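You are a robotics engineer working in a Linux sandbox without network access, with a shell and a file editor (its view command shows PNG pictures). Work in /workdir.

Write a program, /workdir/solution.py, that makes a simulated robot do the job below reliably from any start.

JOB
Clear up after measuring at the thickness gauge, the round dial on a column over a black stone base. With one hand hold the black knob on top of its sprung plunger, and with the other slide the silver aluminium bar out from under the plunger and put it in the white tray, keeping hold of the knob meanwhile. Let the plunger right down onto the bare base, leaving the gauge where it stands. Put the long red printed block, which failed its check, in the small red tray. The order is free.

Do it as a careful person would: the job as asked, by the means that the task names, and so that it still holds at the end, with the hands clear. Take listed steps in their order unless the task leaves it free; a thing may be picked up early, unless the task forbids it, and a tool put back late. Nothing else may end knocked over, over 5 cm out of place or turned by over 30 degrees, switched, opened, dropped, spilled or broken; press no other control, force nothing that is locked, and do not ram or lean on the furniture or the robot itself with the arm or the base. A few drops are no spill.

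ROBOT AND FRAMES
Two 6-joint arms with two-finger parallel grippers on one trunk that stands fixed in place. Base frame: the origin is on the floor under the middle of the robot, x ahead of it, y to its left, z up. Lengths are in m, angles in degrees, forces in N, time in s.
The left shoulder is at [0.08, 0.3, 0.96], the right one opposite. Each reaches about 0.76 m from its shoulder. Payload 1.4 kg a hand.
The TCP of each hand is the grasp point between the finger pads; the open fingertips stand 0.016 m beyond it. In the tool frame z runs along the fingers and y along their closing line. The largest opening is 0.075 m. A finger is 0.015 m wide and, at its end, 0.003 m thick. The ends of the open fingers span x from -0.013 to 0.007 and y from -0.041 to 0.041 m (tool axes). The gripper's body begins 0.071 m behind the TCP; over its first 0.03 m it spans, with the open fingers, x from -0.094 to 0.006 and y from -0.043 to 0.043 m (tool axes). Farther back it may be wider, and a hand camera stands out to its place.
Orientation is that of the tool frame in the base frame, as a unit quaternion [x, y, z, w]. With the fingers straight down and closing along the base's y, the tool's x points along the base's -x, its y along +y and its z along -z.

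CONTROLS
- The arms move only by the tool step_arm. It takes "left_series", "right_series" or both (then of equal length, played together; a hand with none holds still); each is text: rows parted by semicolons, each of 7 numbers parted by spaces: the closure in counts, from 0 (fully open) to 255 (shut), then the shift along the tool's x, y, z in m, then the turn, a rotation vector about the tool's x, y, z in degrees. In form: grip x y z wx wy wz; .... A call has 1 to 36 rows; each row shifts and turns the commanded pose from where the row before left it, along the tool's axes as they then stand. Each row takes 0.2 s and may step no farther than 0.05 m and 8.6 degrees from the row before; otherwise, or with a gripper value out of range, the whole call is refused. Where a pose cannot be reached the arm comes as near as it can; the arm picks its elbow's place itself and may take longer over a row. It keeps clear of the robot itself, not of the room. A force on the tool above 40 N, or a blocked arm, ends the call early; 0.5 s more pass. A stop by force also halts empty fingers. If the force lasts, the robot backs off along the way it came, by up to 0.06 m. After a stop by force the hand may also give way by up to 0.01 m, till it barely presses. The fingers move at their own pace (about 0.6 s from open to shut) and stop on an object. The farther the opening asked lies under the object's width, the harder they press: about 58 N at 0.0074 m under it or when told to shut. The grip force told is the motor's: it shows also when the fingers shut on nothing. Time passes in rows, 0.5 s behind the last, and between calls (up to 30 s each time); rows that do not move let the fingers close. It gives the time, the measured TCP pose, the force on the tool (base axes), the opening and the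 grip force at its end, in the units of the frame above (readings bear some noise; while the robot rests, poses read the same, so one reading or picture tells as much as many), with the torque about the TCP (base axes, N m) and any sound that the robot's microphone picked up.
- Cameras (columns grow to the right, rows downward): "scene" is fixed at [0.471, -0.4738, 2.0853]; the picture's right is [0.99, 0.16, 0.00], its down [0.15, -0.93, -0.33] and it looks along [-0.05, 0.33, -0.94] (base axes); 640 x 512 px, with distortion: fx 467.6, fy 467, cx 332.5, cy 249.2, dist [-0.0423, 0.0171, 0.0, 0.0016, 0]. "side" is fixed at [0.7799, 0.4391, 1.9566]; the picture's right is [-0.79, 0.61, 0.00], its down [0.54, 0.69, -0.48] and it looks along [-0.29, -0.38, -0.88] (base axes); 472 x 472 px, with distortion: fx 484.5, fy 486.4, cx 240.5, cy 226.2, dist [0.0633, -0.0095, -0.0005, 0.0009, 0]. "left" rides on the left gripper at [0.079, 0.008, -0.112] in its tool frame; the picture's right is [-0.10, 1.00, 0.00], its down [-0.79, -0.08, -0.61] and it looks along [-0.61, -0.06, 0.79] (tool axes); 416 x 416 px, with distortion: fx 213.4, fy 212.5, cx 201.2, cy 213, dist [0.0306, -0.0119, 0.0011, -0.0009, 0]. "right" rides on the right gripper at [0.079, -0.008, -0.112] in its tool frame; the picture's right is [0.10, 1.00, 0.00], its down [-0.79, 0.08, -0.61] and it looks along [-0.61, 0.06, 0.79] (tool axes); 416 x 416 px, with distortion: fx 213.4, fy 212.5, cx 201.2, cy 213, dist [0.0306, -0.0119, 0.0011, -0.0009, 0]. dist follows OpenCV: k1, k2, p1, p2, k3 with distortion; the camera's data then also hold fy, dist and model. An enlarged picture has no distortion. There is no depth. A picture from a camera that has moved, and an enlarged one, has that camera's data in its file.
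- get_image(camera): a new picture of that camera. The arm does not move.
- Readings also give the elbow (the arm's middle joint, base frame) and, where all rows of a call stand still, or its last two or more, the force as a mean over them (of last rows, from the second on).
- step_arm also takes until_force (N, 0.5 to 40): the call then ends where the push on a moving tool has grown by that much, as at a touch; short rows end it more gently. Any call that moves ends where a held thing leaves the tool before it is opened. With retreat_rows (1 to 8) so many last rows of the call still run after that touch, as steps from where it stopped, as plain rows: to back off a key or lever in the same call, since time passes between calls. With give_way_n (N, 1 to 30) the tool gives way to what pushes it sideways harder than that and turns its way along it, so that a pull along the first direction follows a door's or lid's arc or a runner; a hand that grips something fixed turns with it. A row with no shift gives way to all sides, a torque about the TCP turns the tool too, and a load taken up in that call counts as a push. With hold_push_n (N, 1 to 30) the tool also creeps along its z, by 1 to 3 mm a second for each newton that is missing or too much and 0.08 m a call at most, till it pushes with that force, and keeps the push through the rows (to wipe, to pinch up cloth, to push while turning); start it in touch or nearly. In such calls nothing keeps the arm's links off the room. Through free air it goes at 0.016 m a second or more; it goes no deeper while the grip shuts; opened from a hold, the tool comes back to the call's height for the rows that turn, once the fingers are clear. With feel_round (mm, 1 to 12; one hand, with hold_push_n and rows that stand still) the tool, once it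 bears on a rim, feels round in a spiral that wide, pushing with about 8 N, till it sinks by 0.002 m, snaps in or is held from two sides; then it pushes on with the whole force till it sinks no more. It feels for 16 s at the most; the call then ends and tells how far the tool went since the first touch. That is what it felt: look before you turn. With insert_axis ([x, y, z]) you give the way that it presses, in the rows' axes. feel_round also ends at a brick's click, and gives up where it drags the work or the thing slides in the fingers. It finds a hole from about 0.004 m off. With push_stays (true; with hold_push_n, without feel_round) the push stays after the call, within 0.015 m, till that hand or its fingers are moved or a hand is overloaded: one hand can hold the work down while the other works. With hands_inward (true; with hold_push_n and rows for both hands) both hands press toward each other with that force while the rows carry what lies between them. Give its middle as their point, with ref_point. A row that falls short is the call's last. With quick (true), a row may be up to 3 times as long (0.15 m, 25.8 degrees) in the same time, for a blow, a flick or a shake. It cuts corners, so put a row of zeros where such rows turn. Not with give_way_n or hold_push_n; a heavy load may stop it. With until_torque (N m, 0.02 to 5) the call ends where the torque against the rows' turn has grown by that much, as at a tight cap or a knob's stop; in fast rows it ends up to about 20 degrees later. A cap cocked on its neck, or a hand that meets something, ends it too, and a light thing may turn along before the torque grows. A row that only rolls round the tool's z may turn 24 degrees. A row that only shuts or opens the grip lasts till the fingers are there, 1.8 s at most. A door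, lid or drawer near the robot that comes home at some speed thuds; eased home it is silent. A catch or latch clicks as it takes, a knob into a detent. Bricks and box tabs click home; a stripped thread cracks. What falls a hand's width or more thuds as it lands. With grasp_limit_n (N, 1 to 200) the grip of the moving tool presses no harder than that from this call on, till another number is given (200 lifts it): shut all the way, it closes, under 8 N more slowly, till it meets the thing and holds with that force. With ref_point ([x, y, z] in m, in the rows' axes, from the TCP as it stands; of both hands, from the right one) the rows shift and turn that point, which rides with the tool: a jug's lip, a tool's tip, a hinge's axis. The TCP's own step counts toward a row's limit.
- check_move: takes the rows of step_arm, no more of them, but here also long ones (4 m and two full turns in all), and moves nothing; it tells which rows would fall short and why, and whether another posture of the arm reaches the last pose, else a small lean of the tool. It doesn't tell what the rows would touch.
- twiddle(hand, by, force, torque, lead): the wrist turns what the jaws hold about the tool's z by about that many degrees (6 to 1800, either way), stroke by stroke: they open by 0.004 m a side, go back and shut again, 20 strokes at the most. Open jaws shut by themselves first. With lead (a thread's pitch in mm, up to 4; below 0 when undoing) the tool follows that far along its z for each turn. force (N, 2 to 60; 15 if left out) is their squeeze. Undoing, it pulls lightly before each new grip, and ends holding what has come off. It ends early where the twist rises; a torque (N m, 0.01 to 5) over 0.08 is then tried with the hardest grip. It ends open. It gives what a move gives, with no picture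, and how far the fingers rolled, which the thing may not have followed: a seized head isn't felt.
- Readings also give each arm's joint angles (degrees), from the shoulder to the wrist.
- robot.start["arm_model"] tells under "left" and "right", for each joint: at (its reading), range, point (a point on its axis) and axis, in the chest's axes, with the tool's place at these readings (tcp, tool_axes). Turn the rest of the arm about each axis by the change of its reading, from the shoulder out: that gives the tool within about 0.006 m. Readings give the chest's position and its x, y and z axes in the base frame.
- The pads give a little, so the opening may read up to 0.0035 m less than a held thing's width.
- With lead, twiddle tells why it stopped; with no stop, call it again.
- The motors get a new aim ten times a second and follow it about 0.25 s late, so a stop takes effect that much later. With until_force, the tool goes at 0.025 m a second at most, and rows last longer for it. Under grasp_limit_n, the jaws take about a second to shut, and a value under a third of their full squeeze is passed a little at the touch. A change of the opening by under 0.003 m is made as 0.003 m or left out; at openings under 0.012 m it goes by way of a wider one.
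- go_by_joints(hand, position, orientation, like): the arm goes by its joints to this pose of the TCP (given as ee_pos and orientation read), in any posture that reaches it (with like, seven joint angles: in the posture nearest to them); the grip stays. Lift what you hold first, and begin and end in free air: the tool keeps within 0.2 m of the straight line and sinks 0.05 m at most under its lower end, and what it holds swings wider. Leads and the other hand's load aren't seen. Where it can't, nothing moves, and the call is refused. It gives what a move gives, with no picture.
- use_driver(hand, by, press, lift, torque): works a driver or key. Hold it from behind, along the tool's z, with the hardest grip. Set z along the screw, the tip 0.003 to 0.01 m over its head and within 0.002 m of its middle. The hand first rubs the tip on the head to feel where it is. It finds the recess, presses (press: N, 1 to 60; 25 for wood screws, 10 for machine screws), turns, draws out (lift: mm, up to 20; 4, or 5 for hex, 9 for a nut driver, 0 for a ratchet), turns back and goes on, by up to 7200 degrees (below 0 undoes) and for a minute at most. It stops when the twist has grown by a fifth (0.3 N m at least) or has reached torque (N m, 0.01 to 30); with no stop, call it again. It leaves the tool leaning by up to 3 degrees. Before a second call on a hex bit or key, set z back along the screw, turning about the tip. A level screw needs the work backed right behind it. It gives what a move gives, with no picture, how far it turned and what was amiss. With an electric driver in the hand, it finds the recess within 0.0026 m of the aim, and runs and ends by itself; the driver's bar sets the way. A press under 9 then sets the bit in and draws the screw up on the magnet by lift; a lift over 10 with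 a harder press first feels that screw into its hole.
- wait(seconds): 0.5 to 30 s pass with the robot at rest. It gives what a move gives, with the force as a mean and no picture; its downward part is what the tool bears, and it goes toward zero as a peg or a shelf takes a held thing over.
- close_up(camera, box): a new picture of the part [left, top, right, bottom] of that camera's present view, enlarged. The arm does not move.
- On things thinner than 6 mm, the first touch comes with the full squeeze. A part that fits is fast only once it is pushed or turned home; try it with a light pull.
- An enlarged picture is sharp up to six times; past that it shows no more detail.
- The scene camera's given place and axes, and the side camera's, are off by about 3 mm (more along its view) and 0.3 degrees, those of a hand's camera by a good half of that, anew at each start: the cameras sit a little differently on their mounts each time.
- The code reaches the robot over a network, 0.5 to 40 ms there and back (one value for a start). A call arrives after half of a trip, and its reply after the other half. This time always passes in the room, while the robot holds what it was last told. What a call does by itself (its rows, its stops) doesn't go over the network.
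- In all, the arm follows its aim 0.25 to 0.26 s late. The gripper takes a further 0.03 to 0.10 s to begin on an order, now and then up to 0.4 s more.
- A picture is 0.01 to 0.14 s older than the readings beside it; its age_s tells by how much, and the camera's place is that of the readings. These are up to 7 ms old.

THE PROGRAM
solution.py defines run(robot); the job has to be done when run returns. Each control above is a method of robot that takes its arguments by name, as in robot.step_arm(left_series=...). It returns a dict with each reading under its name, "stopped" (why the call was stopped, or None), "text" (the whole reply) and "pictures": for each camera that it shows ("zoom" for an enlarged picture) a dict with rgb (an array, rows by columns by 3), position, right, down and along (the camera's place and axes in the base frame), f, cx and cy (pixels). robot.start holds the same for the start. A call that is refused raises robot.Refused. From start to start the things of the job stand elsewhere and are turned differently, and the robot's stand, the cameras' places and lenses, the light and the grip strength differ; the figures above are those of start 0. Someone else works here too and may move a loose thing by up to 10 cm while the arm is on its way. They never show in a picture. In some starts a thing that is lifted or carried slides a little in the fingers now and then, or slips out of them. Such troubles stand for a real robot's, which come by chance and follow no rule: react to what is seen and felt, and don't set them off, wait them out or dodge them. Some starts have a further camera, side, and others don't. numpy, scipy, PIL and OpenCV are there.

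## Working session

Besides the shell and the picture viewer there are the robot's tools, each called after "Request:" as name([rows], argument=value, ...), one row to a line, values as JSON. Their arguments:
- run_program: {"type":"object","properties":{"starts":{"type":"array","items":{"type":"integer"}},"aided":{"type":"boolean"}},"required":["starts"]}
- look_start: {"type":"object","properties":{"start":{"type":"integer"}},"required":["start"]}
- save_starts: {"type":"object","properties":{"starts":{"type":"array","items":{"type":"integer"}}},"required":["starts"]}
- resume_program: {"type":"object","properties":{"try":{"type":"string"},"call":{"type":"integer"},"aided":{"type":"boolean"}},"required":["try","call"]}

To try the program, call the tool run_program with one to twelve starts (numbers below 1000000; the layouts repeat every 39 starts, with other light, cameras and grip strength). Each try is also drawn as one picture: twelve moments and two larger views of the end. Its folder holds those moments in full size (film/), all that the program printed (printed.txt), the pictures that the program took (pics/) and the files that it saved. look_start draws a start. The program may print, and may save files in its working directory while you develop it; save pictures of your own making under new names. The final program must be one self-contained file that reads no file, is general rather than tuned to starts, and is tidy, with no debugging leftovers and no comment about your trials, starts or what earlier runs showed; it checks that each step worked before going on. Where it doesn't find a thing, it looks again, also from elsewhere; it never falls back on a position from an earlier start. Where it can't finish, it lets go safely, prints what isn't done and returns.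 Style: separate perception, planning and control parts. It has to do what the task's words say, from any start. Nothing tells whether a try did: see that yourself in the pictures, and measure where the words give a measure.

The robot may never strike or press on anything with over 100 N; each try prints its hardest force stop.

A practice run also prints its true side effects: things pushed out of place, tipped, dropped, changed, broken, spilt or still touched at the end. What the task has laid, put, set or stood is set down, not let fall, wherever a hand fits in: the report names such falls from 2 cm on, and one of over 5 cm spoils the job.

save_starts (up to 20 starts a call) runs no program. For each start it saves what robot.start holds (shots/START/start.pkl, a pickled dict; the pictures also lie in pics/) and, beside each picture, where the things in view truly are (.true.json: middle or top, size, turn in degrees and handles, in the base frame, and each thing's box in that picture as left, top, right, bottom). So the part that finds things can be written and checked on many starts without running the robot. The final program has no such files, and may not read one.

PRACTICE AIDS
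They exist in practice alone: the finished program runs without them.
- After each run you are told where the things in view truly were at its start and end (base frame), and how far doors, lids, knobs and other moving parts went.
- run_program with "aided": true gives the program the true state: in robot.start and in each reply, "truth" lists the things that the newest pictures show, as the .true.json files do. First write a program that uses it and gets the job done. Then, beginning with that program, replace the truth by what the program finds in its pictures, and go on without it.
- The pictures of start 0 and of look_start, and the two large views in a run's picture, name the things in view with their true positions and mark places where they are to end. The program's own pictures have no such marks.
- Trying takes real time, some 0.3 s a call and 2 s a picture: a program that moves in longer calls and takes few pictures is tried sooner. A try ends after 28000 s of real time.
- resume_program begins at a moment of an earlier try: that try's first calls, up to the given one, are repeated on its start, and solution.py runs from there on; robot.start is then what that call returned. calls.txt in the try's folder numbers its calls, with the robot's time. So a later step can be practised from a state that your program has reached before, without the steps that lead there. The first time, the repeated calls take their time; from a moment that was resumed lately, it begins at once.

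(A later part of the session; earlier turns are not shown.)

```bash
cd /workdir/dev; cat src/40_paths.py src/45_plans.py
```

```text
# ======================================================================================
# Planning: free space and paths
# ======================================================================================

REST = np.array([0, -15, 110, 55, 90, 0.0])
# In the frame of the bench's front edge: the bench, and the room behind the strip that is worked
# on, which is left to small parts and to machines.
WORK_STRIP = 0.29
FURNITURE = Thing("furniture", None, (3, 3, 0), [Box((0, 1), (-1.2, 1.2), (-BENCH, 0))])
BACK_OF_BENCH = Thing("back of the bench", None, (3, 3, 0), [
    Box((WORK_STRIP, 1), (-1.2, 1.2), (0, 0.045)), Box((0.4, 1), (-1.2, 1.2), (0, 0.5))])


class Space:
    """What an arm has to keep clear of: the bench, things, and the other arm. The pose of the
    bench's front edge may still be unknown."""

    def __init__(self, things, bench, other=None):
        self.things, self.bench = things, bench
        self.fixed = [] if bench is None else [FURNITURE.at(bench), BACK_OF_BENCH.at(bench)]
        self.other = None if other is None else other[other[:, 3] > 0]

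    def gaps(self, spheres):
        centres, radii = spheres[:, :3], spheres[:, 3]
        gaps = np.min([thing.distance(centres) for thing in self.fixed] or [centres[:, 2] - BENCH], axis=0)
        for thing in self.things:
            near = np.linalg.norm(centres - thing.middle, axis=1) < np.linalg.norm(thing.size) / 2 + 0.1
            if near.any():
                gaps[near] = np.minimum(gaps[near], thing.distance(centres[near]))
        if self.other is not None:
            spans = np.linalg.norm(centres[:, None] - self.other[:, :3], axis=2) - self.other[:, 3]
            gaps = np.minimum(gaps, spans.min(1))
        return gaps - radii

    def clearance(self, arm, q, hand):
        """The least distance of the arm from anything, its own upper links included."""
        spheres = arm.spheres(q, hand)
        own, links = spheres[:len(hand)], spheres[len(hand):len(hand) + 11]
        spans = np.linalg.norm(own[:, None, :3] - links[:, :3], axis=2) - links[:, 3] - own[:, 3:]
        return min(self.gaps(np.vstack([own, spheres[len(hand) + 3:]])).min(), spans.min() + 0.03)


def passable(arm, ends, hand, space, margin):
    """A test for the postures on a way: they keep the margin, or less where they are near an
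    end that itself lies closer to things."""
    gaps = [(arm.tool(q), space.clearance(arm, q, hand)) for q in ends]

    def allowed(q):
        if joint_room(q) < min(1.5, *map(joint_room, ends)):
            return False
        T = arm.tool(q)
        least = min(margin, *(0.7 * gap - 0.001 + 0.12 * apart(T, end)[0] for end, gap in gaps))
        return space.clearance(arm, q, hand) >= least

    return allowed


def find_path(arm, start, goal, hand, space, margin=0.03):
    """Corner points of a free path in joint space, or None."""
    allowed = passable(arm, (start, goal), hand, space, margin)

    def free(a, b):
        count = int(np.abs((b - a) * (1, 1, 1, 0.6, 0.5, 0.3)).max() / 1.5) + 2
        shares = np.linspace(0, 1, count + 1)[1:-1]
        return all(allowed(a + (b - a) * share) for share in shares[np.argsort(np.abs(shares - 0.5))])

    def length(*corners):
        return sum(np.linalg.norm((b - a) * (1, 1, 1, 0.5, 0.4, 0.25)) for a, b in zip(corners, corners[1:]))

    if free(start, goal):
        return [start, goal]
    random = np.random.default_rng(0)
    vias = [REST]
    for _ in range(400):
        share = np.clip(random.uniform(-0.3, 1.3), 0, 1)
        scatter = random.standard_normal(6) * (15, 20, 20, 20, 15, 15) * random.random()
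        vias.append(np.clip(start + (goal - start) * share + scatter, JOINT_LOW + 4, JOINT_HIGH - 4))
    first, last = [], []
    for via in sorted(filter(allowed, vias), key=lambda via: length(start, via, goal))[:120]:
        onward, back = free(via, goal), free(start, via)
        if onward and back:
            return [start, via, goal]
        first += [via] * back
        last += [via] * onward
    for a, b in sorted(itertools.product(first, last), key=lambda pair: length(start, *pair, goal))[:80]:
        if free(a, b):
            return [start, a, b, goal]
    return None


def low_path(arm, start, goal, hand, space, margin=0.012):
    """A path on which the TCP goes straight, arching no higher than it has to, or None."""
    allowed = passable(arm, (start, goal), hand, space, margin)
    a, b = arm.tool(start)[:3, 3], arm.tool(goal)[:3, 3]
    shares = np.linspace(0, 1, int(np.abs(goal - start).max() / 2) + 8)[1:-1]
    for arch in (0, 0.01, 0.02, 0.035, 0.06):
        path = [arm.joints(pose(arm.tool(start + (goal - start) * share)[:3, :3],
                                a + (b - a) * share + arch * np.sin(np.pi * share) ** 0.6 * Z)) for share in shares]
        if all(map(allowed, path)):
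            return [start, *path, goal]
    return None


def straight_path(arm, start, goal, steps=8):
    """A path on which the tool goes straight to a pose, or None."""
    first = arm.tool(start)
    path = [arm.joints(between(first, goal, share)) for share in np.linspace(0, 1, steps + 1)[1:]]
    return [start, *path] if min(map(joint_room, path)) > min(0, joint_room(start) - 1) else None


def way_out(arm, start, hand, space):
    """A short straight path that leads from among the things, upward if nothing is in the way."""
    T = arm.tool(start)
    back = np.cross(Z, T[:3, 1])

    def room(path):
        return sum(min(space.clearance(arm, q, hand), 0.015) for q in path)

    shifts = (0.035 * Z, 0.035 * Z + 0.012 * back, -0.05 * T[:3, 2], 0.05 * back + 0.005 * Z)
    paths = [straight_path(arm, start, shifted(T, shift)) for shift in shifts]
    return max(filter(None, paths), key=room, default=None)


def eased(arm, path, pace):
    """Postures along a path, at most pace (m) apart at the tool, starting and ending softly."""
    fine = np.vstack([np.linspace(a, b, int(np.abs(b - a).max() / 3) + 1, endpoint=False)
                      for a, b in zip(path, path[1:])] + [path[-1]])
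    poses = [arm.tool(q) for q in fine]
    spans = np.array(list(itertools.starmap(apart, zip(poses, poses[1:])))) / (pace, 170 * pace)
    spans = np.maximum(spans.max(1), np.abs(np.diff(fine, axis=0)).max(1) / (250 * pace))
    effort = np.concatenate([[0], np.cumsum(spans + 1e-6)])
    for count in itertools.count(1):
        speed = np.minimum(np.minimum(np.arange(count) + 1, count - np.arange(count)) / 3, 1)
        if speed.sum() >= effort[-1]:
            marks = np.cumsum(speed) / speed.sum() * effort[-1]
            return np.array([np.interp(marks, effort, angles) for angles in fine.T]).T


# ======================================================================================
# Planning: where to look from, how to take hold and how to set down
# ======================================================================================

HOVER = 0.009                      # of fingers or load over what they are about to go down beside
GRIP_DEPTH = 0.013                 # of the fingertips under a thing's top
KNOB_LIFT = 0.012
AWKWARD = 8                        # cost above which a way of laying a thing down is given up
LET_GO = 0.005                     # how much wider than a thing the fingers open over a tray
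SNUG = 0.004                       # play under which a thing goes into a tray nose first
PAD_SPAN = 0.027                   # length over which a slanting finger lies against a thing
COMFORT = np.array([6, 6, 14, 6, 6, 6])        # degrees of room at which a joint costs 1

# tool: the tool's pose in the thing's frame.
Grasp = collections.namedtuple("Grasp", "tool width opening")
# The load's poses in the tray's frame as it passes the rim and as it is let go, and what the hand
# may miss them by, along its heading and across it.
Berth = collections.namedtuple("Berth", "entry release tolerance")


def strain(q):
    """Cost of a posture; it grows toward the ends of the joints' ranges."""
    if joint_room(q) < 2.5:
        return np.inf
    return ((COMFORT / (q - JOINT_LOW)) ** 2 + (COMFORT.min() / (JOINT_HIGH - q)) ** 2).sum()


def strain_over(arm, T, shift):
    """The greater strain of a pose and of that pose shifted."""
    return max(strain(arm.joints(T)), strain(arm.joints(shifted(T, shift))))


def crowding(gap, least=0.002):
    return (0.004 / gap) ** 2 if gap > least else np.inf


def cheapest(options, extra):
    """The best of (cost, option) pairs and its whole cost; extra(option) is the part of the
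    cost that is slow to work out."""
    best, least = None, np.inf
    for cost, option in sorted(options, key=lambda pair: pair[0]):
        if cost >= least:
            break
        cost += extra(option)
        if cost < least:
            best, least = option, cost
    return best, least


def pinch(rotation, place, tips):
    """The tool with its pads over a place and its lowest fingertip at the given height."""
    lowest = (finger_points(FINGER[:2], 0, 1) @ rotation[2]).min()
    return pose(rotation, (*(place - rotation[:2] @ PAD), tips - lowest))


def viewpoint(arm, point, heading, pitch, space):
    """A posture with the fingers pointing at a point from a safe distance, about as given."""
    straight = (arm.heading_to(point) - heading + 180) % 360 - 180
    options = []
    for back, share, steepness in itertools.product((0.08, 0.1, 0.13, 0.16, 0.2), np.linspace(0, 1, 6), (0, -10, 10, -20)):
        rotation = tool_rotation(heading + share * straight, pitch + share * (50 - pitch) + steepness)
        q = arm.joints(pose(rotation, point - back * rotation[:, 2]))
        options.append((strain(q) + 20 * back + share + abs(steepness) / 30, q))
    hand = hand_spheres(OPEN)
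    return cheapest(options, lambda q: crowding(space.clearance(arm, q, hand), 0.035))[0]


def gripped(thing, T):
    """A thing in the tool frame, once the fingers at T have shut on it and squared it up."""
    skew = (yaw_of(thing.pose) - heading_and_pitch(T)[0] + 45) % 90 - 45
    load = thing.at(inverse(T) @ swivel(apply(T, PAD), -skew) @ thing.pose)
    return load.at(shifted(load.pose, -load.middle[1] * Y))


def skewed(tool, width, skew, room):
    """A grasp that meets a thing askew by some degrees, with some room beside the fingers."""
    span = width / np.cos(np.radians(skew)) + PAD_SPAN * abs(np.tan(np.radians(skew)))
    return Grasp(swivel(apply(tool, PAD), skew) @ tool, width, min(span + room, OPEN))


def holds(thing):
    """Tool poses and widths for pinching a lying thing from above: across its length, or across
    its width at the middle or toward the nearer end."""
    length, width, height = thing.size
    for heading, pitch in itertools.product((0, 90, 180, 270), range(34, 125, 5)):
        span, offsets = (length, [0]) if heading % 180 else (width, [0, 0.27 * length] if pitch < 60 else [0])
        for offset in offsets if span < OPEN else ():
            yield pinch(tool_rotation(heading, pitch), -offset * turn(Z, heading)[:2, 0], height - GRIP_DEPTH), span


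def approach(arm, thing, tool, width, space, skews=(0,)):
    """The best grasp that leads to a hold, and its cost. That favours a square grasp with room
    beside the fingers, a steep hand and the thing's middle."""
    options = []
    for skew in skews if width < OPEN - 0.02 else (0,):
        for room in (0.026,) if skew else (0.012, 0.026):
            grasp = skewed(tool, width, skew, room)
            options.append((strain_over(arm, thing.pose @ grasp.tool, 0.04 * Z) + (skew / 15) ** 2
                            + 0.008 / (grasp.opening - width), grasp))

    def crowded(grasp):
        hand = hand_spheres(grasp.opening, 0.005, 0.004)
        return crowding(space.clearance(arm, arm.joints(thing.pose @ grasp.tool), hand))

    best, cost = cheapest(options, crowded)
    return best, cost + ((heading_and_pitch(tool)[1] - 65) / 45) ** 2 + 20 * abs(apply(tool, PAD)[0])


def beds(kind, tray):
    """The ways in which a thing lies in the middle of a tray with play all round: (yaw, play)."""
    yaws = np.arange(0, 360, 3)
    plays = np.array([(tray.size[:2] / 2 - TRAY_WALL - np.abs(turn(Z, yaw)[:2, :2]) @ kind.size[:2] / 2).min()
                      for yaw in yaws])
    return [(yaw, play) for yaw, play in zip(yaws, plays) if play > 0.62 * plays.max()]


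def berths(load, tray):
    """Ways to lower the load, whose pose is that in the tool frame, to the floor of a tray: its
    pose there, the way back up, and the hand's tolerance. A snug fit is entered nose first and on
    a slant, so that the nose finds the wall."""
    by_ends = abs(load.pose[1, 0]) > 0.7
    for yaw, play in beds(load, tray):
        if play > SNUG:
            tilts, slant, tolerance = range(-20, 21, 5), 0, (min(play / 3, 0.003),) * 2
        elif by_ends:
            tilts, slant, tolerance = (0,), 0, (0.002, play / 3)
        else:
            tilts, slant, tolerance = (-12, 12), 0.5, (0.0017, 0.0013)
        for tilt in tilts:
            lying = load.at(pose(turn(Z, yaw) @ turn(Y, tilt)))
            nose = slant * np.sign(tilt) * turn(Z, yaw)[:, 0]
            place = (*-lying.middle[:2], TRAY_FLOOR - lying.corners()[:, 2].min())
            yield shifted(lying.pose, place + 0.018 * nose), Z - nose, tolerance


def placement(arm, load, width, tray, space, near=None):
    """The best berth in which the load is let go as low as the fingers can follow, and its cost."""
    to_tool, depth, options = inverse(load.pose), tray.size[2] - TRAY_FLOOR, []
    for lying, way, tolerance in berths(load, tray):
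        T, up = tray.pose @ lying @ to_tool, tray.pose[:3, :3] @ way
        fall = load.at(lying).middle[2] - TRAY_FLOOR - load.size[2] / 2
        cost = (strain_over(arm, T, depth * up + 2 * HOVER * Z) + fall / 0.008 + (0.0008 / min(tolerance)) ** 2
                + (min(heading_and_pitch(T)[1] - 55, 0) / 30) ** 2)
        options.append((cost + (0 if near is None else apart(T, near)[1] / 15), (T, up, lying, way, tolerance)))
    hand = hand_spheres(width + LET_GO, 0.003, 0.005)

    def rise(option):
        spheres, up = carried(option[0], hand), np.r_[option[1], 0]
        return next((height for height in np.arange(0, 0.017, 0.001)
                     if space.gaps(spheres + height * up).min() > 0.0025), np.inf)

    best, cost = cheapest(options, lambda option: rise(option) / 0.008)
    if best is None:
        return None, cost
    lying, way, tolerance = best[2:]
    return Berth(shifted(lying, depth * way), shifted(lying, rise(best) * way), tolerance), cost


def free_spots(thing, space, origin):
    """Poses on the bench near the origin that keep a thing apart from all others."""
    beside = apply(inverse(space.bench), origin)[1]
    for x, y in itertools.product((0.06, 0.09, 0.13), beside + np.linspace(-0.2, 0.2, 9)):
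        spot = space.bench @ pose(place=(x, y, 0))
        if all(other.distance(spot[None, :3, 3])[0] > thing.size[0] / 2 + 0.03 for other in space.things):
            yield from (spot @ pose(turn(Z, yaw)) for yaw in range(0, 360, 15))


def stopover(arm, load, tray, space, origin):
    """The tool's pose for setting its load down on the bench, near the origin, and its cost. If
    there is a tray, the load has to lie so that it can be taken anew in a way that serves for that."""
    suited = [(tool, width) for tool, width in (holds(load) if tray else ())
              if placement(arm, load.at(inverse(tool)), width, tray, space)[1] < 0.8 * AWKWARD]
    if tray and not suited:
        return None, np.inf
    to_tool, hand = inverse(load.pose), hand_spheres(OPEN, padding=0.004)
    options = [(strain_over(arm, T @ to_tool, 0.03 * Z) + 4 * np.linalg.norm(T[:2, 3] - origin[:2]), T)
               for T in free_spots(load, space, origin)]

    def extra(T):
        if space.clearance(arm, arm.joints(T @ to_tool), hand) < 0.005:
            return np.inf
        return min((approach(arm, load.at(T), *hold, space)[1] for hold in suited), default=0)

    best, cost = cheapest(options, extra)
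    return (None if best is None else best @ to_tool), cost


def choose_grasp(arm, thing, tray, space, near=None):
    """The best grasp that also serves to lay the thing in the tray; failing that, the best one
    that serves for a stopover; or None."""
    options = []
    for tool, width in holds(thing):
        grasp, cost = approach(arm, thing, tool, width, space, (0, -10, 10, -20, 20, -30, 30))
        if grasp:
            cost += 0 if near is None else apart(thing.pose @ grasp.tool, near)[1] / 15
            options.append((cost, (grasp, thing.at(inverse(tool)))))

    def direct(option):
        cost = placement(arm, option[1], option[0].width, tray, space)[1]
        return cost if cost < 0.8 * AWKWARD else np.inf

    best, least = cheapest(options, direct)
    for cost, (grasp, load) in sorted(options, key=lambda pair: pair[0])[:3]:
        if least > cost + AWKWARD and stopover(arm, load, tray, space, thing.middle)[1] < np.inf:
            return grasp
    return best and best[0]


def knob_grasp(arm, plunger, space):
    """The tool's pose for holding the knob, in the plunger's frame, and its cost."""
    knob = apply(plunger.pose, KNOB_HEIGHT * Z)
    options = []
    for swing, pitch in itertools.product((0, -15, 15, -30, 30), (15, 5, 25, -5)):
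        rotation = tool_rotation(arm.heading_to(knob) + swing, pitch)
        T = pose(rotation, knob - rotation @ (PAD / 2))
        options.append((max(strain_over(arm, T, KNOB_LIFT * Z), strain_over(arm, T, -BAR.size[2] * Z))
                        + abs(swing) / 60 + abs(pitch - 15) / 60, T))
    hand = hand_spheres(OPEN)
    best, cost = cheapest(options, lambda T: crowding(space.clearance(arm, arm.joints(T), hand) / 4))
    return (None if best is None else inverse(plunger.pose) @ best), cost


def end_grasp(arm, bar, space):
    """A grasp of the bar from its nearer end, as far in as there is room for, and its cost. Where
    the arm cannot line up with the bar, the grasp is askew."""
    end = np.sign((arm.root - bar.middle) @ bar.pose[:3, 0])
    heading = 90 + 90 * end
    swing = np.clip((arm.heading_to(bar.middle) - yaw_of(bar.pose) - heading + 180) % 360 - 180, -42, 42)
    options = []
    for pitch, inset, share in itertools.product(range(8, 52, 2), np.arange(0.012, 0.05, 0.004), (0, 0.4, 0.7, 0.85, 1)):
        tool = pinch(tool_rotation(heading, pitch), np.array([end * (bar.size[0] / 2 - inset), 0]), 0.005)
        grasp = skewed(tool, bar.size[1], share * swing, 0.02)
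        T = bar.pose @ grasp.tool
        options.append((strain_over(arm, T, 0.05 * np.cross(Z, T[:3, 1])) + 25 * (0.05 - inset) + 8 * share
                        + min((pitch - 39) ** 2 / 64, abs(pitch - 39) / 8), grasp))

    def extra(grasp):
        T, hand = bar.pose @ grasp.tool, hand_spheres(grasp.opening, 0.005)
        beside = (hand[:, 3] == 0) & (apply(grasp.tool, hand[:, :3])[:, 2] < bar.size[2])
        gaps = [space.gaps(carried(backed(T, way), hand[~beside])).min() for way in (0, 0.03, 0.06)]
        return 4 * crowding(min(gaps)) + crowding(space.clearance(arm, arm.joints(T), hand)) / 10

    return cheapest(options, extra)


def last_rest(bar, gauge, T):
    """The shift that draws the bar toward the tool at T as far as the gauge's base still bears it."""
    bounds = gauge.size[:2] / 2 - 0.012
    wanted = apply(inverse(gauge.pose), bar.middle + 0.1 * np.cross(Z, T[:3, 1]))
    return apply(gauge.pose, (*np.clip(wanted[:2], -bounds, bounds), wanted[2])) - bar.middle
```

```bash
cd /workdir/dev; cat src/30_eyes.py src/50_control.py
```

```text
# ======================================================================================
# Perception: where the hands and the things truly are
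# ======================================================================================

ERROR_SPREAD = np.array([1.0, 1.2, 1.2, 2.5, 2.5, 1.5] + [0.005] * 3 + [0.7] * 3)
ERROR_DRIFT = np.array([0.4, 0.3, 0.3, 1.0, 1.0, 0.7] + [0.003] * 3 + [0.5] * 3)
PLAY_IN_GRIP = np.array([0.005, 0.0007, 0.005, 1.5, 7, 1.5])   # of a held thing, in the tool's axes
LIKELY, SURE, CERTAIN = 0.4, 0.5, 0.62     # shares of a thing's edges that a picture bears out


class Calibration:
    """A Kalman filter over the errors of one arm, which drift as its posture changes."""

    def __init__(self, side, q):
        self.arm, self.posture = Arm(side), q
        self.covariance = np.diag(ERROR_SPREAD ** 2)
        self.mount = None          # correction of the camera's place, in the tool frame

    def slopes(self, q):
        """How the tool shifts and turns with each error."""
        here = self.arm.tool(q)
        others = (Arm(self.arm.side, self.arm.errors + step) for step in np.diag(0.01 * ERROR_SPREAD))
        return np.array([np.concatenate(difference(here, arm.tool(q))) for arm in others]).T / (0.01 * ERROR_SPREAD)

    def doubt(self, q):
        """Six shifts and turns by which the tool may be off in this posture."""
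        travelled = np.linalg.norm(q - self.posture)
        self.covariance = self.covariance + np.diag(ERROR_DRIFT ** 2) * min(0.06 + travelled / 60, 1.5)
        self.posture, slopes = q, self.slopes(q)
        return np.linalg.cholesky(slopes @ self.covariance @ slopes.T)

    def learn(self, true_pose, doubt, remaining):
        """Takes in a measured pose of the tool, and the covariance that remains of the doubt."""
        gain = self.covariance @ self.slopes(self.posture).T @ np.linalg.inv(doubt @ doubt.T)
        for _ in range(4):
            miss = np.concatenate(difference(self.arm.tool(self.posture), true_pose))
            self.arm = Arm(self.arm.side, self.arm.errors + gain @ miss)
        self.covariance = self.covariance - gain @ doubt @ (np.eye(6) - remaining) @ (gain @ doubt).T


def plunger_on(T, height):
    """The plunger of a gauge, with its foot at a height over the base."""
    return PLUNGER.at(T @ standing(PLUNGER_X, 0, 0, STONE + height))


def gauge_with_parts(T):
    """The gauge as after measuring: the bar lies across the base, under the plunger."""
    return [GAUGE.at(T), plunger_on(T, BAR.size[2]), BAR.at(T @ standing(PLUNGER_X + 0.003, 0, 90, STONE))]


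def own_freedoms(things, spread):
    """How things may lie other than thought. The first stands on the bench; the others lie on
    or in it, and go along with it."""
    groups = []
    for k, thing in enumerate(things[1:], 1):
        along, across = thing.pose[:3, 0], thing.pose[:3, 1]
        if thing.name == "plunger":
            groups.append(Freedoms([k], thing.middle, np.r_[2 * spread * Z, 0, 0, 0]))
        elif things[0].name == "gauge":
            groups.append(Freedoms([k], thing.middle, [np.r_[2 * spread * along, 0, 0, 0],
                                                       np.r_[spread / 2 * across, 0, 0, 0], np.r_[0, 0, 0, 2 * Z]]))
        else:
            groups.append(floating([k], thing.middle, 2 * spread, 1500 * spread))
    return groups + [sliding(range(len(things)), things[0].middle, spread, 500 * spread)]


class Eyes:
    """Keeps the poses of the things, by name, and brings them up to date from pictures."""

    def __init__(self, rig):
        self.rig, self.things = rig, {}
        self.doubted = set()       # names of the things that may have gone from their poses
        self.bench = None          # pose of the bench's front edge
        self.overhead = [camera for camera in ("scene", "side") if camera in rig.robot.start["pictures"]]

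    def __getitem__(self, kind):
        return self.things[kind.name]

    def knows(self, kind):
        return kind.name in self.things

    def trusts(self, kind):
        return self.knows(kind) and kind.name not in self.doubted

    def keep(self, *things):
        self.things.update({thing.name: thing for thing in things})
        self.doubted -= {thing.name for thing in things}

    def doubt(self, kind):
        self.doubted.add(kind.name)

    def forget(self, kind):
        self.things.pop(kind.name, None)

    def others(self, *kinds):
        return [thing for name, thing in self.things.items() if name not in [kind.name for kind in kinds]]

    def gauge_parts(self):
        return [GAUGE, PLUNGER] + [BAR] * (self.knows(BAR) and is_over(self[BAR], self[GAUGE]))

    def placed(self, picture, camera):
        """Puts a hand's camera where it truly is, for a picture that has it where it is read."""
        hand = self.rig.hands.get(camera)
        if hand:
            mount = pose() if hand.calibration.mount is None else hand.calibration.mount
            picture.move(hand.pose @ mount @ inverse(hand.read_pose))
        return picture

    def frame(self, camera, points, margin):
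        """The part of a camera's view that holds the points, with a margin round them."""
        whole = Picture(self.rig.robot.start["pictures"][camera])
        if camera in self.rig.hands:
            hand = self.rig.hands[camera]
            whole.move(hand.read_pose @ inverse(hand.first_pose))
        if points is None:
            return [0, 0, *whole.size.tolist()]
        uv = self.placed(whole, camera).project(points)
        span = np.ptp(uv, axis=0) + 2 * margin * whole.f / max(np.median(whole.depth(points)), 0.1)
        size = whole.size * np.clip((span / whole.size).max(), 0.2, 1)
        corner = np.clip((uv.min(0) + uv.max(0) - size) / 2, 0, whole.size - size)
        return np.concatenate([corner, corner + size]).astype(int).tolist()

    def picture(self, camera, points=None, margin=0.0):
        """A close-up of some points, or the whole view, with what the robot covers in it marked."""
        reply = self.rig.robot.close_up(camera=camera, box=self.frame(camera, points, margin))
        picture = self.placed(Picture(reply["pictures"]["zoom"]), camera)
        for side, hand in self.rig.hands.items():
            for finger in (-1, 1):
                points = apply(hand.pose, finger_points(FINGER, hand.opening, finger))
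                if (picture.depth(points) > 0.02).all():
                    picture.fill(picture.covered, points)
            body = carried(hand.pose, PALM) if side == camera else hand.spheres() + (0, 0, 0, 0.008)
            for *centre, radius in body[picture.depth(body[:, :3]) > 0.04]:
                column, row = picture.project(np.array(centre)).astype(int).tolist()
                cv2.circle(picture.covered, (column, row), int(radius * picture.f / picture.depth(centre)), 1, -1)
        picture.covered = cv2.dilate(picture.covered, np.ones((7, 7), np.uint8))
        return picture

    def blockers(self, things):
        return self.others(*things) + [hand.held for hand in self.rig.hands.values() if hand.load]

    def exposed(self, camera, thing):
        """Whether a fixed camera has a thing in view, past the robot."""
        whole, corners = Picture(self.rig.robot.start["pictures"][camera]), thing.corners()
        spheres = np.vstack([hand.spheres() for hand in self.rig.hands.values()])
        spans = np.linalg.norm(whole.project(corners)[:, None] - whole.project(spheres[:, :3]), axis=2)
        free = (spans > (spheres[:, 3] + 0.01) * whole.f / whole.depth(spheres[:, :3])).all(1)
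        return (free & whole.shows(corners)).mean() > 0.8

    def examine(self, camera, guess):
        """Fits a thing in a close-up. Gives it, back on the bench, with its parts, and how sure that is."""
        things = gauge_with_parts(guess.pose) if guess.name == GAUGE.name else [guess]
        picture = self.picture(camera, np.vstack([thing.corners() for thing in things]), 0.034)
        errors = (0.005, 2.0) if camera in self.rig.hands else (0.004, 0.15)
        freedoms = own_freedoms(things, 0.008) + [floating(range(len(things)), picture.eye, *errors)]
        fit = Fit(picture, things, freedoms, self.blockers(things)).solved()
        first = fit.things[0]
        place = picture.on_level(picture.project(first.middle), guess.middle[2])
        levelled = standing(*place[:2], yaw_of(first.pose), guess.pose[2, 3]) @ inverse(first.pose)
        sure = fit.support[0] * min(fit.seen[0] / 60, colour_share(picture, first) / 0.6, 1)
        if guess.name == BLOCK.name and sure > SURE:
            hollow = Fit(picture, [RED_TRAY.at(first.pose)], [floating([0], first.middle, 0.004, 2)]).solved()
            sure *= hollow.support[0] < SURE
        return [thing.at(levelled @ thing.pose) for thing in fit.things], sure

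    def search(self, kind, camera):
        """Looks for a thing all over the bench."""
        best, surest = None, SURE
        taken = [other.middle[:2] for other in self.others(kind, PLUNGER) if self.trusts(other)]
        for guess in candidates(self.picture(camera), kind, 8):
            if all(np.linalg.norm(guess.middle[:2] - place) > 0.03 for place in taken):
                things, sure = self.examine(camera, guess)
                if sure > surest:
                    best, surest = things, sure
                if surest > CERTAIN:
                    break
        if best:
            self.keep(*best)
        return bool(best)

    def find(self, kind):
        """Checks from above that a thing is where it was, else searches for it. A thing that the
        robot covers is taken to have stayed, unless it is in doubt."""
        if self.knows(kind):
            for camera in self.overhead:
                if self.exposed(camera, self[kind]):
                    things, sure = self.examine(camera, self[kind])
                    if sure > SURE:
                        if not self.trusts(kind) or apart(things[0].pose, self[kind].pose)[0] > 0.015:
                            self.keep(*things)
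                        return True
                    self.doubt(kind)
        return self.trusts(kind) or any(self.search(kind, camera) for camera in self.overhead)

    def measure_mount(self, hand):
        """Finds from the open fingers how the hand's camera sits."""
        fingers = FINGERS.at(hand.pose)
        picture = self.picture(hand.side, apply(hand.pose, np.vstack([wire.points for wire in FINGERS.solids])), 0.005)
        picture.covered[:] = 0
        fit = Fit(picture, [fingers], [floating([0], picture.eye, 0.0012, 0.12)]).solved()
        if fit.score > LIKELY:
            hand.calibration.mount = inverse(fit.things[0].pose) @ hand.pose

    def look(self, hand, *kinds, spread=0.002):
        """Measures with the hand's camera where the hand truly is beside these things, how they
        lie, and how its load sits. Gives those of them that the picture bears out."""
        if hand.calibration.mount is None and hand.opening > OPEN - 0.001:
            self.measure_mount(hand)
        things, load = [self[kind] for kind in kinds], [hand.held] if hand.load else []
        here, doubt = hand.pose, hand.calibration.doubt(hand.joints)
        freedoms = own_freedoms(things, spread) + [Freedoms(range(len(things)), here[:3, 3], doubt.T)]
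        margin = 0.01 + 2 * np.linalg.norm(doubt[:3], axis=1).max()
        picture = self.picture(hand.side, np.vstack([thing.corners() for thing in things + load]), margin)

        def fitted(looseness):
            play = np.kron(np.eye(2), here[:3, :3].T) * looseness * PLAY_IN_GRIP[:, None]
            in_grip = [Freedoms([len(things)], apply(here, PAD), play) for _ in load]
            return Fit(picture, things + load, in_grip + freedoms, self.others(*kinds)).solved()

        fit = fitted(0.2)
        if load and fit.support[-1] < 0.75:
            loose = fitted(1.0)
            fit = loose if loose.support[-1] > fit.support[-1] + 0.2 else fit
        if fit.seen[0] < 30 or fit.support[0] < LIKELY or colour_share(picture, fit.things[0], load) < 0.5:
            return []
        error = freedoms[-1].motion(fit.amounts[-6:])
        hand.calibration.learn(inverse(error) @ here, doubt, np.linalg.inv(fit.certainty)[-6:, -6:])
        seen = [k for k in range(len(things)) if fit.support[k] > LIKELY]
        self.keep(*(fit.things[k].at(inverse(error) @ fit.things[k].pose) for k in seen))
        if load and fit.support[-1] > LIKELY:
            hand.load = hand.load.at(inverse(here) @ fit.things[-1].pose)
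        return [kinds[k] for k in seen]


# ======================================================================================
# Control: moving the arms and working the fingers
# ======================================================================================

ROWS_PER_CALL = 36
TRAVEL, CARRY, SLOW = 0.04, 0.025, 0.01                        # paces, in m a row
CREEP = 0.006                                                  # m between two readings
FRICTION_LAG = np.array([0.1, 0.55, 0.25, 0.2, 0.15, 0.15])    # degrees that a joint trails by
MOST_SAG = 3.0                                                 # degrees; bounds the push when blocked
FINE_STEPS = np.array([0.5, 0.2, 0.4, 0.6, 0.6, 0.6])          # the shoulder sticks: spare it
READING_WEIGHTS = np.diag([1 / 0.0001] * 3 + [1 / 0.07] * 3)


class Setback(Exception):
    """A step did not work out."""


def strictness(T, along, across, up, angle=1.5):
    """Weights for missing a pose, from what may be missed along the hand's heading, along its
    closing line and upward (m), and in angle (degrees)."""
    axes = np.array([np.cross(T[:3, 1], Z) / along, T[:3, 1] / across, Z / up])
    return np.block([[axes, np.zeros((3, 3))], [np.zeros((3, 3)), np.eye(3) / angle]])


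class Hand:
    """One arm with its gripper. Poses are true ones, as far as the calibration knows them."""

    def __init__(self, rig, side):
        self.rig, self.side = rig, side
        self.nominal = Arm(side)
        self.read()
        self.first_pose = self.read_pose
        self.calibration = Calibration(side, self.joints)
        self.closure, self.load = 0, None                      # load: a thing, in the tool frame
        self.restart()

    def read(self):
        readings = self.rig.readings
        rotation = Rotation.from_quat(readings[self.side + "_orientation"]).as_matrix()
        self.read_pose = pose(rotation, readings[self.side + "_ee_pos"])
        rounded = np.delete(readings[self.side + "_joint angles"], 2)
        self.joints = self.nominal.nudged(rounded, self.read_pose, READING_WEIGHTS, np.full(6, 0.1))
        self.opening = readings[self.side + "_grip_width"]

    def restart(self):
        """Takes the place where the arm stands for the one that it was told."""
        self.aim, self.order, self.sag, self.way = self.read_pose, self.joints, np.zeros(6), np.zeros(6)

    @property
    def arm(self):
        return self.calibration.arm

    @property
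    def pose(self):
        return self.arm.tool(self.joints)

    @property
    def held(self):
        return self.load.at(self.pose @ self.load.pose)

    def shape(self):
        """Spheres round the hand and its load, in the tool frame."""
        spheres = hand_spheres(self.opening)
        return np.vstack([spheres, as_spheres(self.load.edges(Z, 0.008)[0])]) if self.load else spheres

    def spheres(self):
        return self.arm.spheres(self.joints, self.shape())

    def send(self, aims, **options):
        rows = []
        for aim in aims:
            step, self.aim = inverse(self.aim) @ aim, aim
            spin = np.degrees(Rotation.from_matrix(step[:3, :3]).as_rotvec())
            rows.append("%d %.5f %.5f %.5f %.3f %.3f %.3f" % (self.closure, *step[:3, 3], *spin))
        for first in range(0, len(rows), ROWS_PER_CALL):
            series = {self.side + "_series": ";".join(rows[first:first + ROWS_PER_CALL])}
            stopped = self.rig.step(**series, **options)
            if stopped:
                self.restart()
                raise Setback(f"the {self.side} arm was stopped: {stopped}")

    def follow(self, postures):
        """Goes through postures. Each joint is told to go farther than it is meant to, by its
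        friction and by what it has been seen to sag."""
        orders, last = [], self.joints
        for q in postures:
            turning = np.abs(q - last) > 0.1
            self.way, last = np.where(turning, np.sign(q - last), self.way), np.where(turning, q, last)
            orders.append(np.clip(q + self.sag + FRICTION_LAG * self.way, JOINT_LOW, JOINT_HIGH))
        orders, self.order = [(self.order + orders[0]) / 2] + orders, orders[-1]
        self.send([self.nominal.tool(order) for order in orders])
        seen = self.order - self.joints - FRICTION_LAG * self.way
        self.sag = np.clip(self.sag + 0.7 * (seen - self.sag), -MOST_SAG, MOST_SAG)

    def move(self, path, pace):
        if path is None:
            raise Setback(f"the {self.side} arm has no free way")
        self.follow(eased(self.arm, path, pace))

    def glide(self, goal, pace=SLOW):
        self.move(straight_path(self.arm, self.joints, goal), pace)

    def miss(self, goal, weights):
        return np.abs(weights @ np.concatenate(difference(self.pose, goal))).max()

    def settle(self, goal, weights, tries=8):
        """Corrects the pose in small steps until it is within the weights of the goal."""
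        for _ in range(tries):
            if self.miss(goal, weights) <= 1:
                break
            self.follow([self.arm.nudged(self.joints, goal, weights, FINE_STEPS)])

    def creep(self, goal, weights, tries=4):
        """Goes straight to a goal in short steps, each of which makes up for the last one's miss."""
        distance, angle = apart(self.pose, goal)
        path = straight_path(self.arm, self.joints, goal, round(max(distance / CREEP, angle / 3, 1)))
        if path is None:
            raise Setback(f"the {self.side} arm does not reach that far")
        for last, q in zip(path, path[1:]):
            self.follow([self.arm.nudged(self.joints + q - last, self.arm.tool(q), weights, FINE_STEPS)])
        self.settle(goal, weights, tries)

    def open(self, opening=OPEN):
        self.closure, self.load = int(round(255 * (1 - min(opening / OPEN, 1)))), None
        self.send([self.aim] * 2)

    def shut(self, force):
        self.closure = 255
        self.send([self.aim] * 3, grasp_limit_n=force)

    def grips(self, width, slack=0.004):
        return self.closure == 255 and -0.005 < self.opening - width < slack


class Rig:
    """The robot with its latest readings."""

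    def __init__(self, robot):
        self.robot, self.readings = robot, robot.start
        self.hands = {side: Hand(self, side) for side in ("left", "right")}

    def other(self, hand):
        return self.hands["left" if hand.side == "right" else "right"]

    def note(self, readings):
        self.readings = readings
        for hand in self.hands.values():
            hand.read()

    def wait(self, seconds):
        self.note(self.robot.wait(seconds=seconds))

    def step(self, **arguments):
        """Calls step_arm; gives why it was stopped, if it was."""
        try:
            self.note(self.robot.step_arm(**arguments))
        except self.robot.Refused as refusal:
            return str(refusal)
        return self.readings["stopped"]
```

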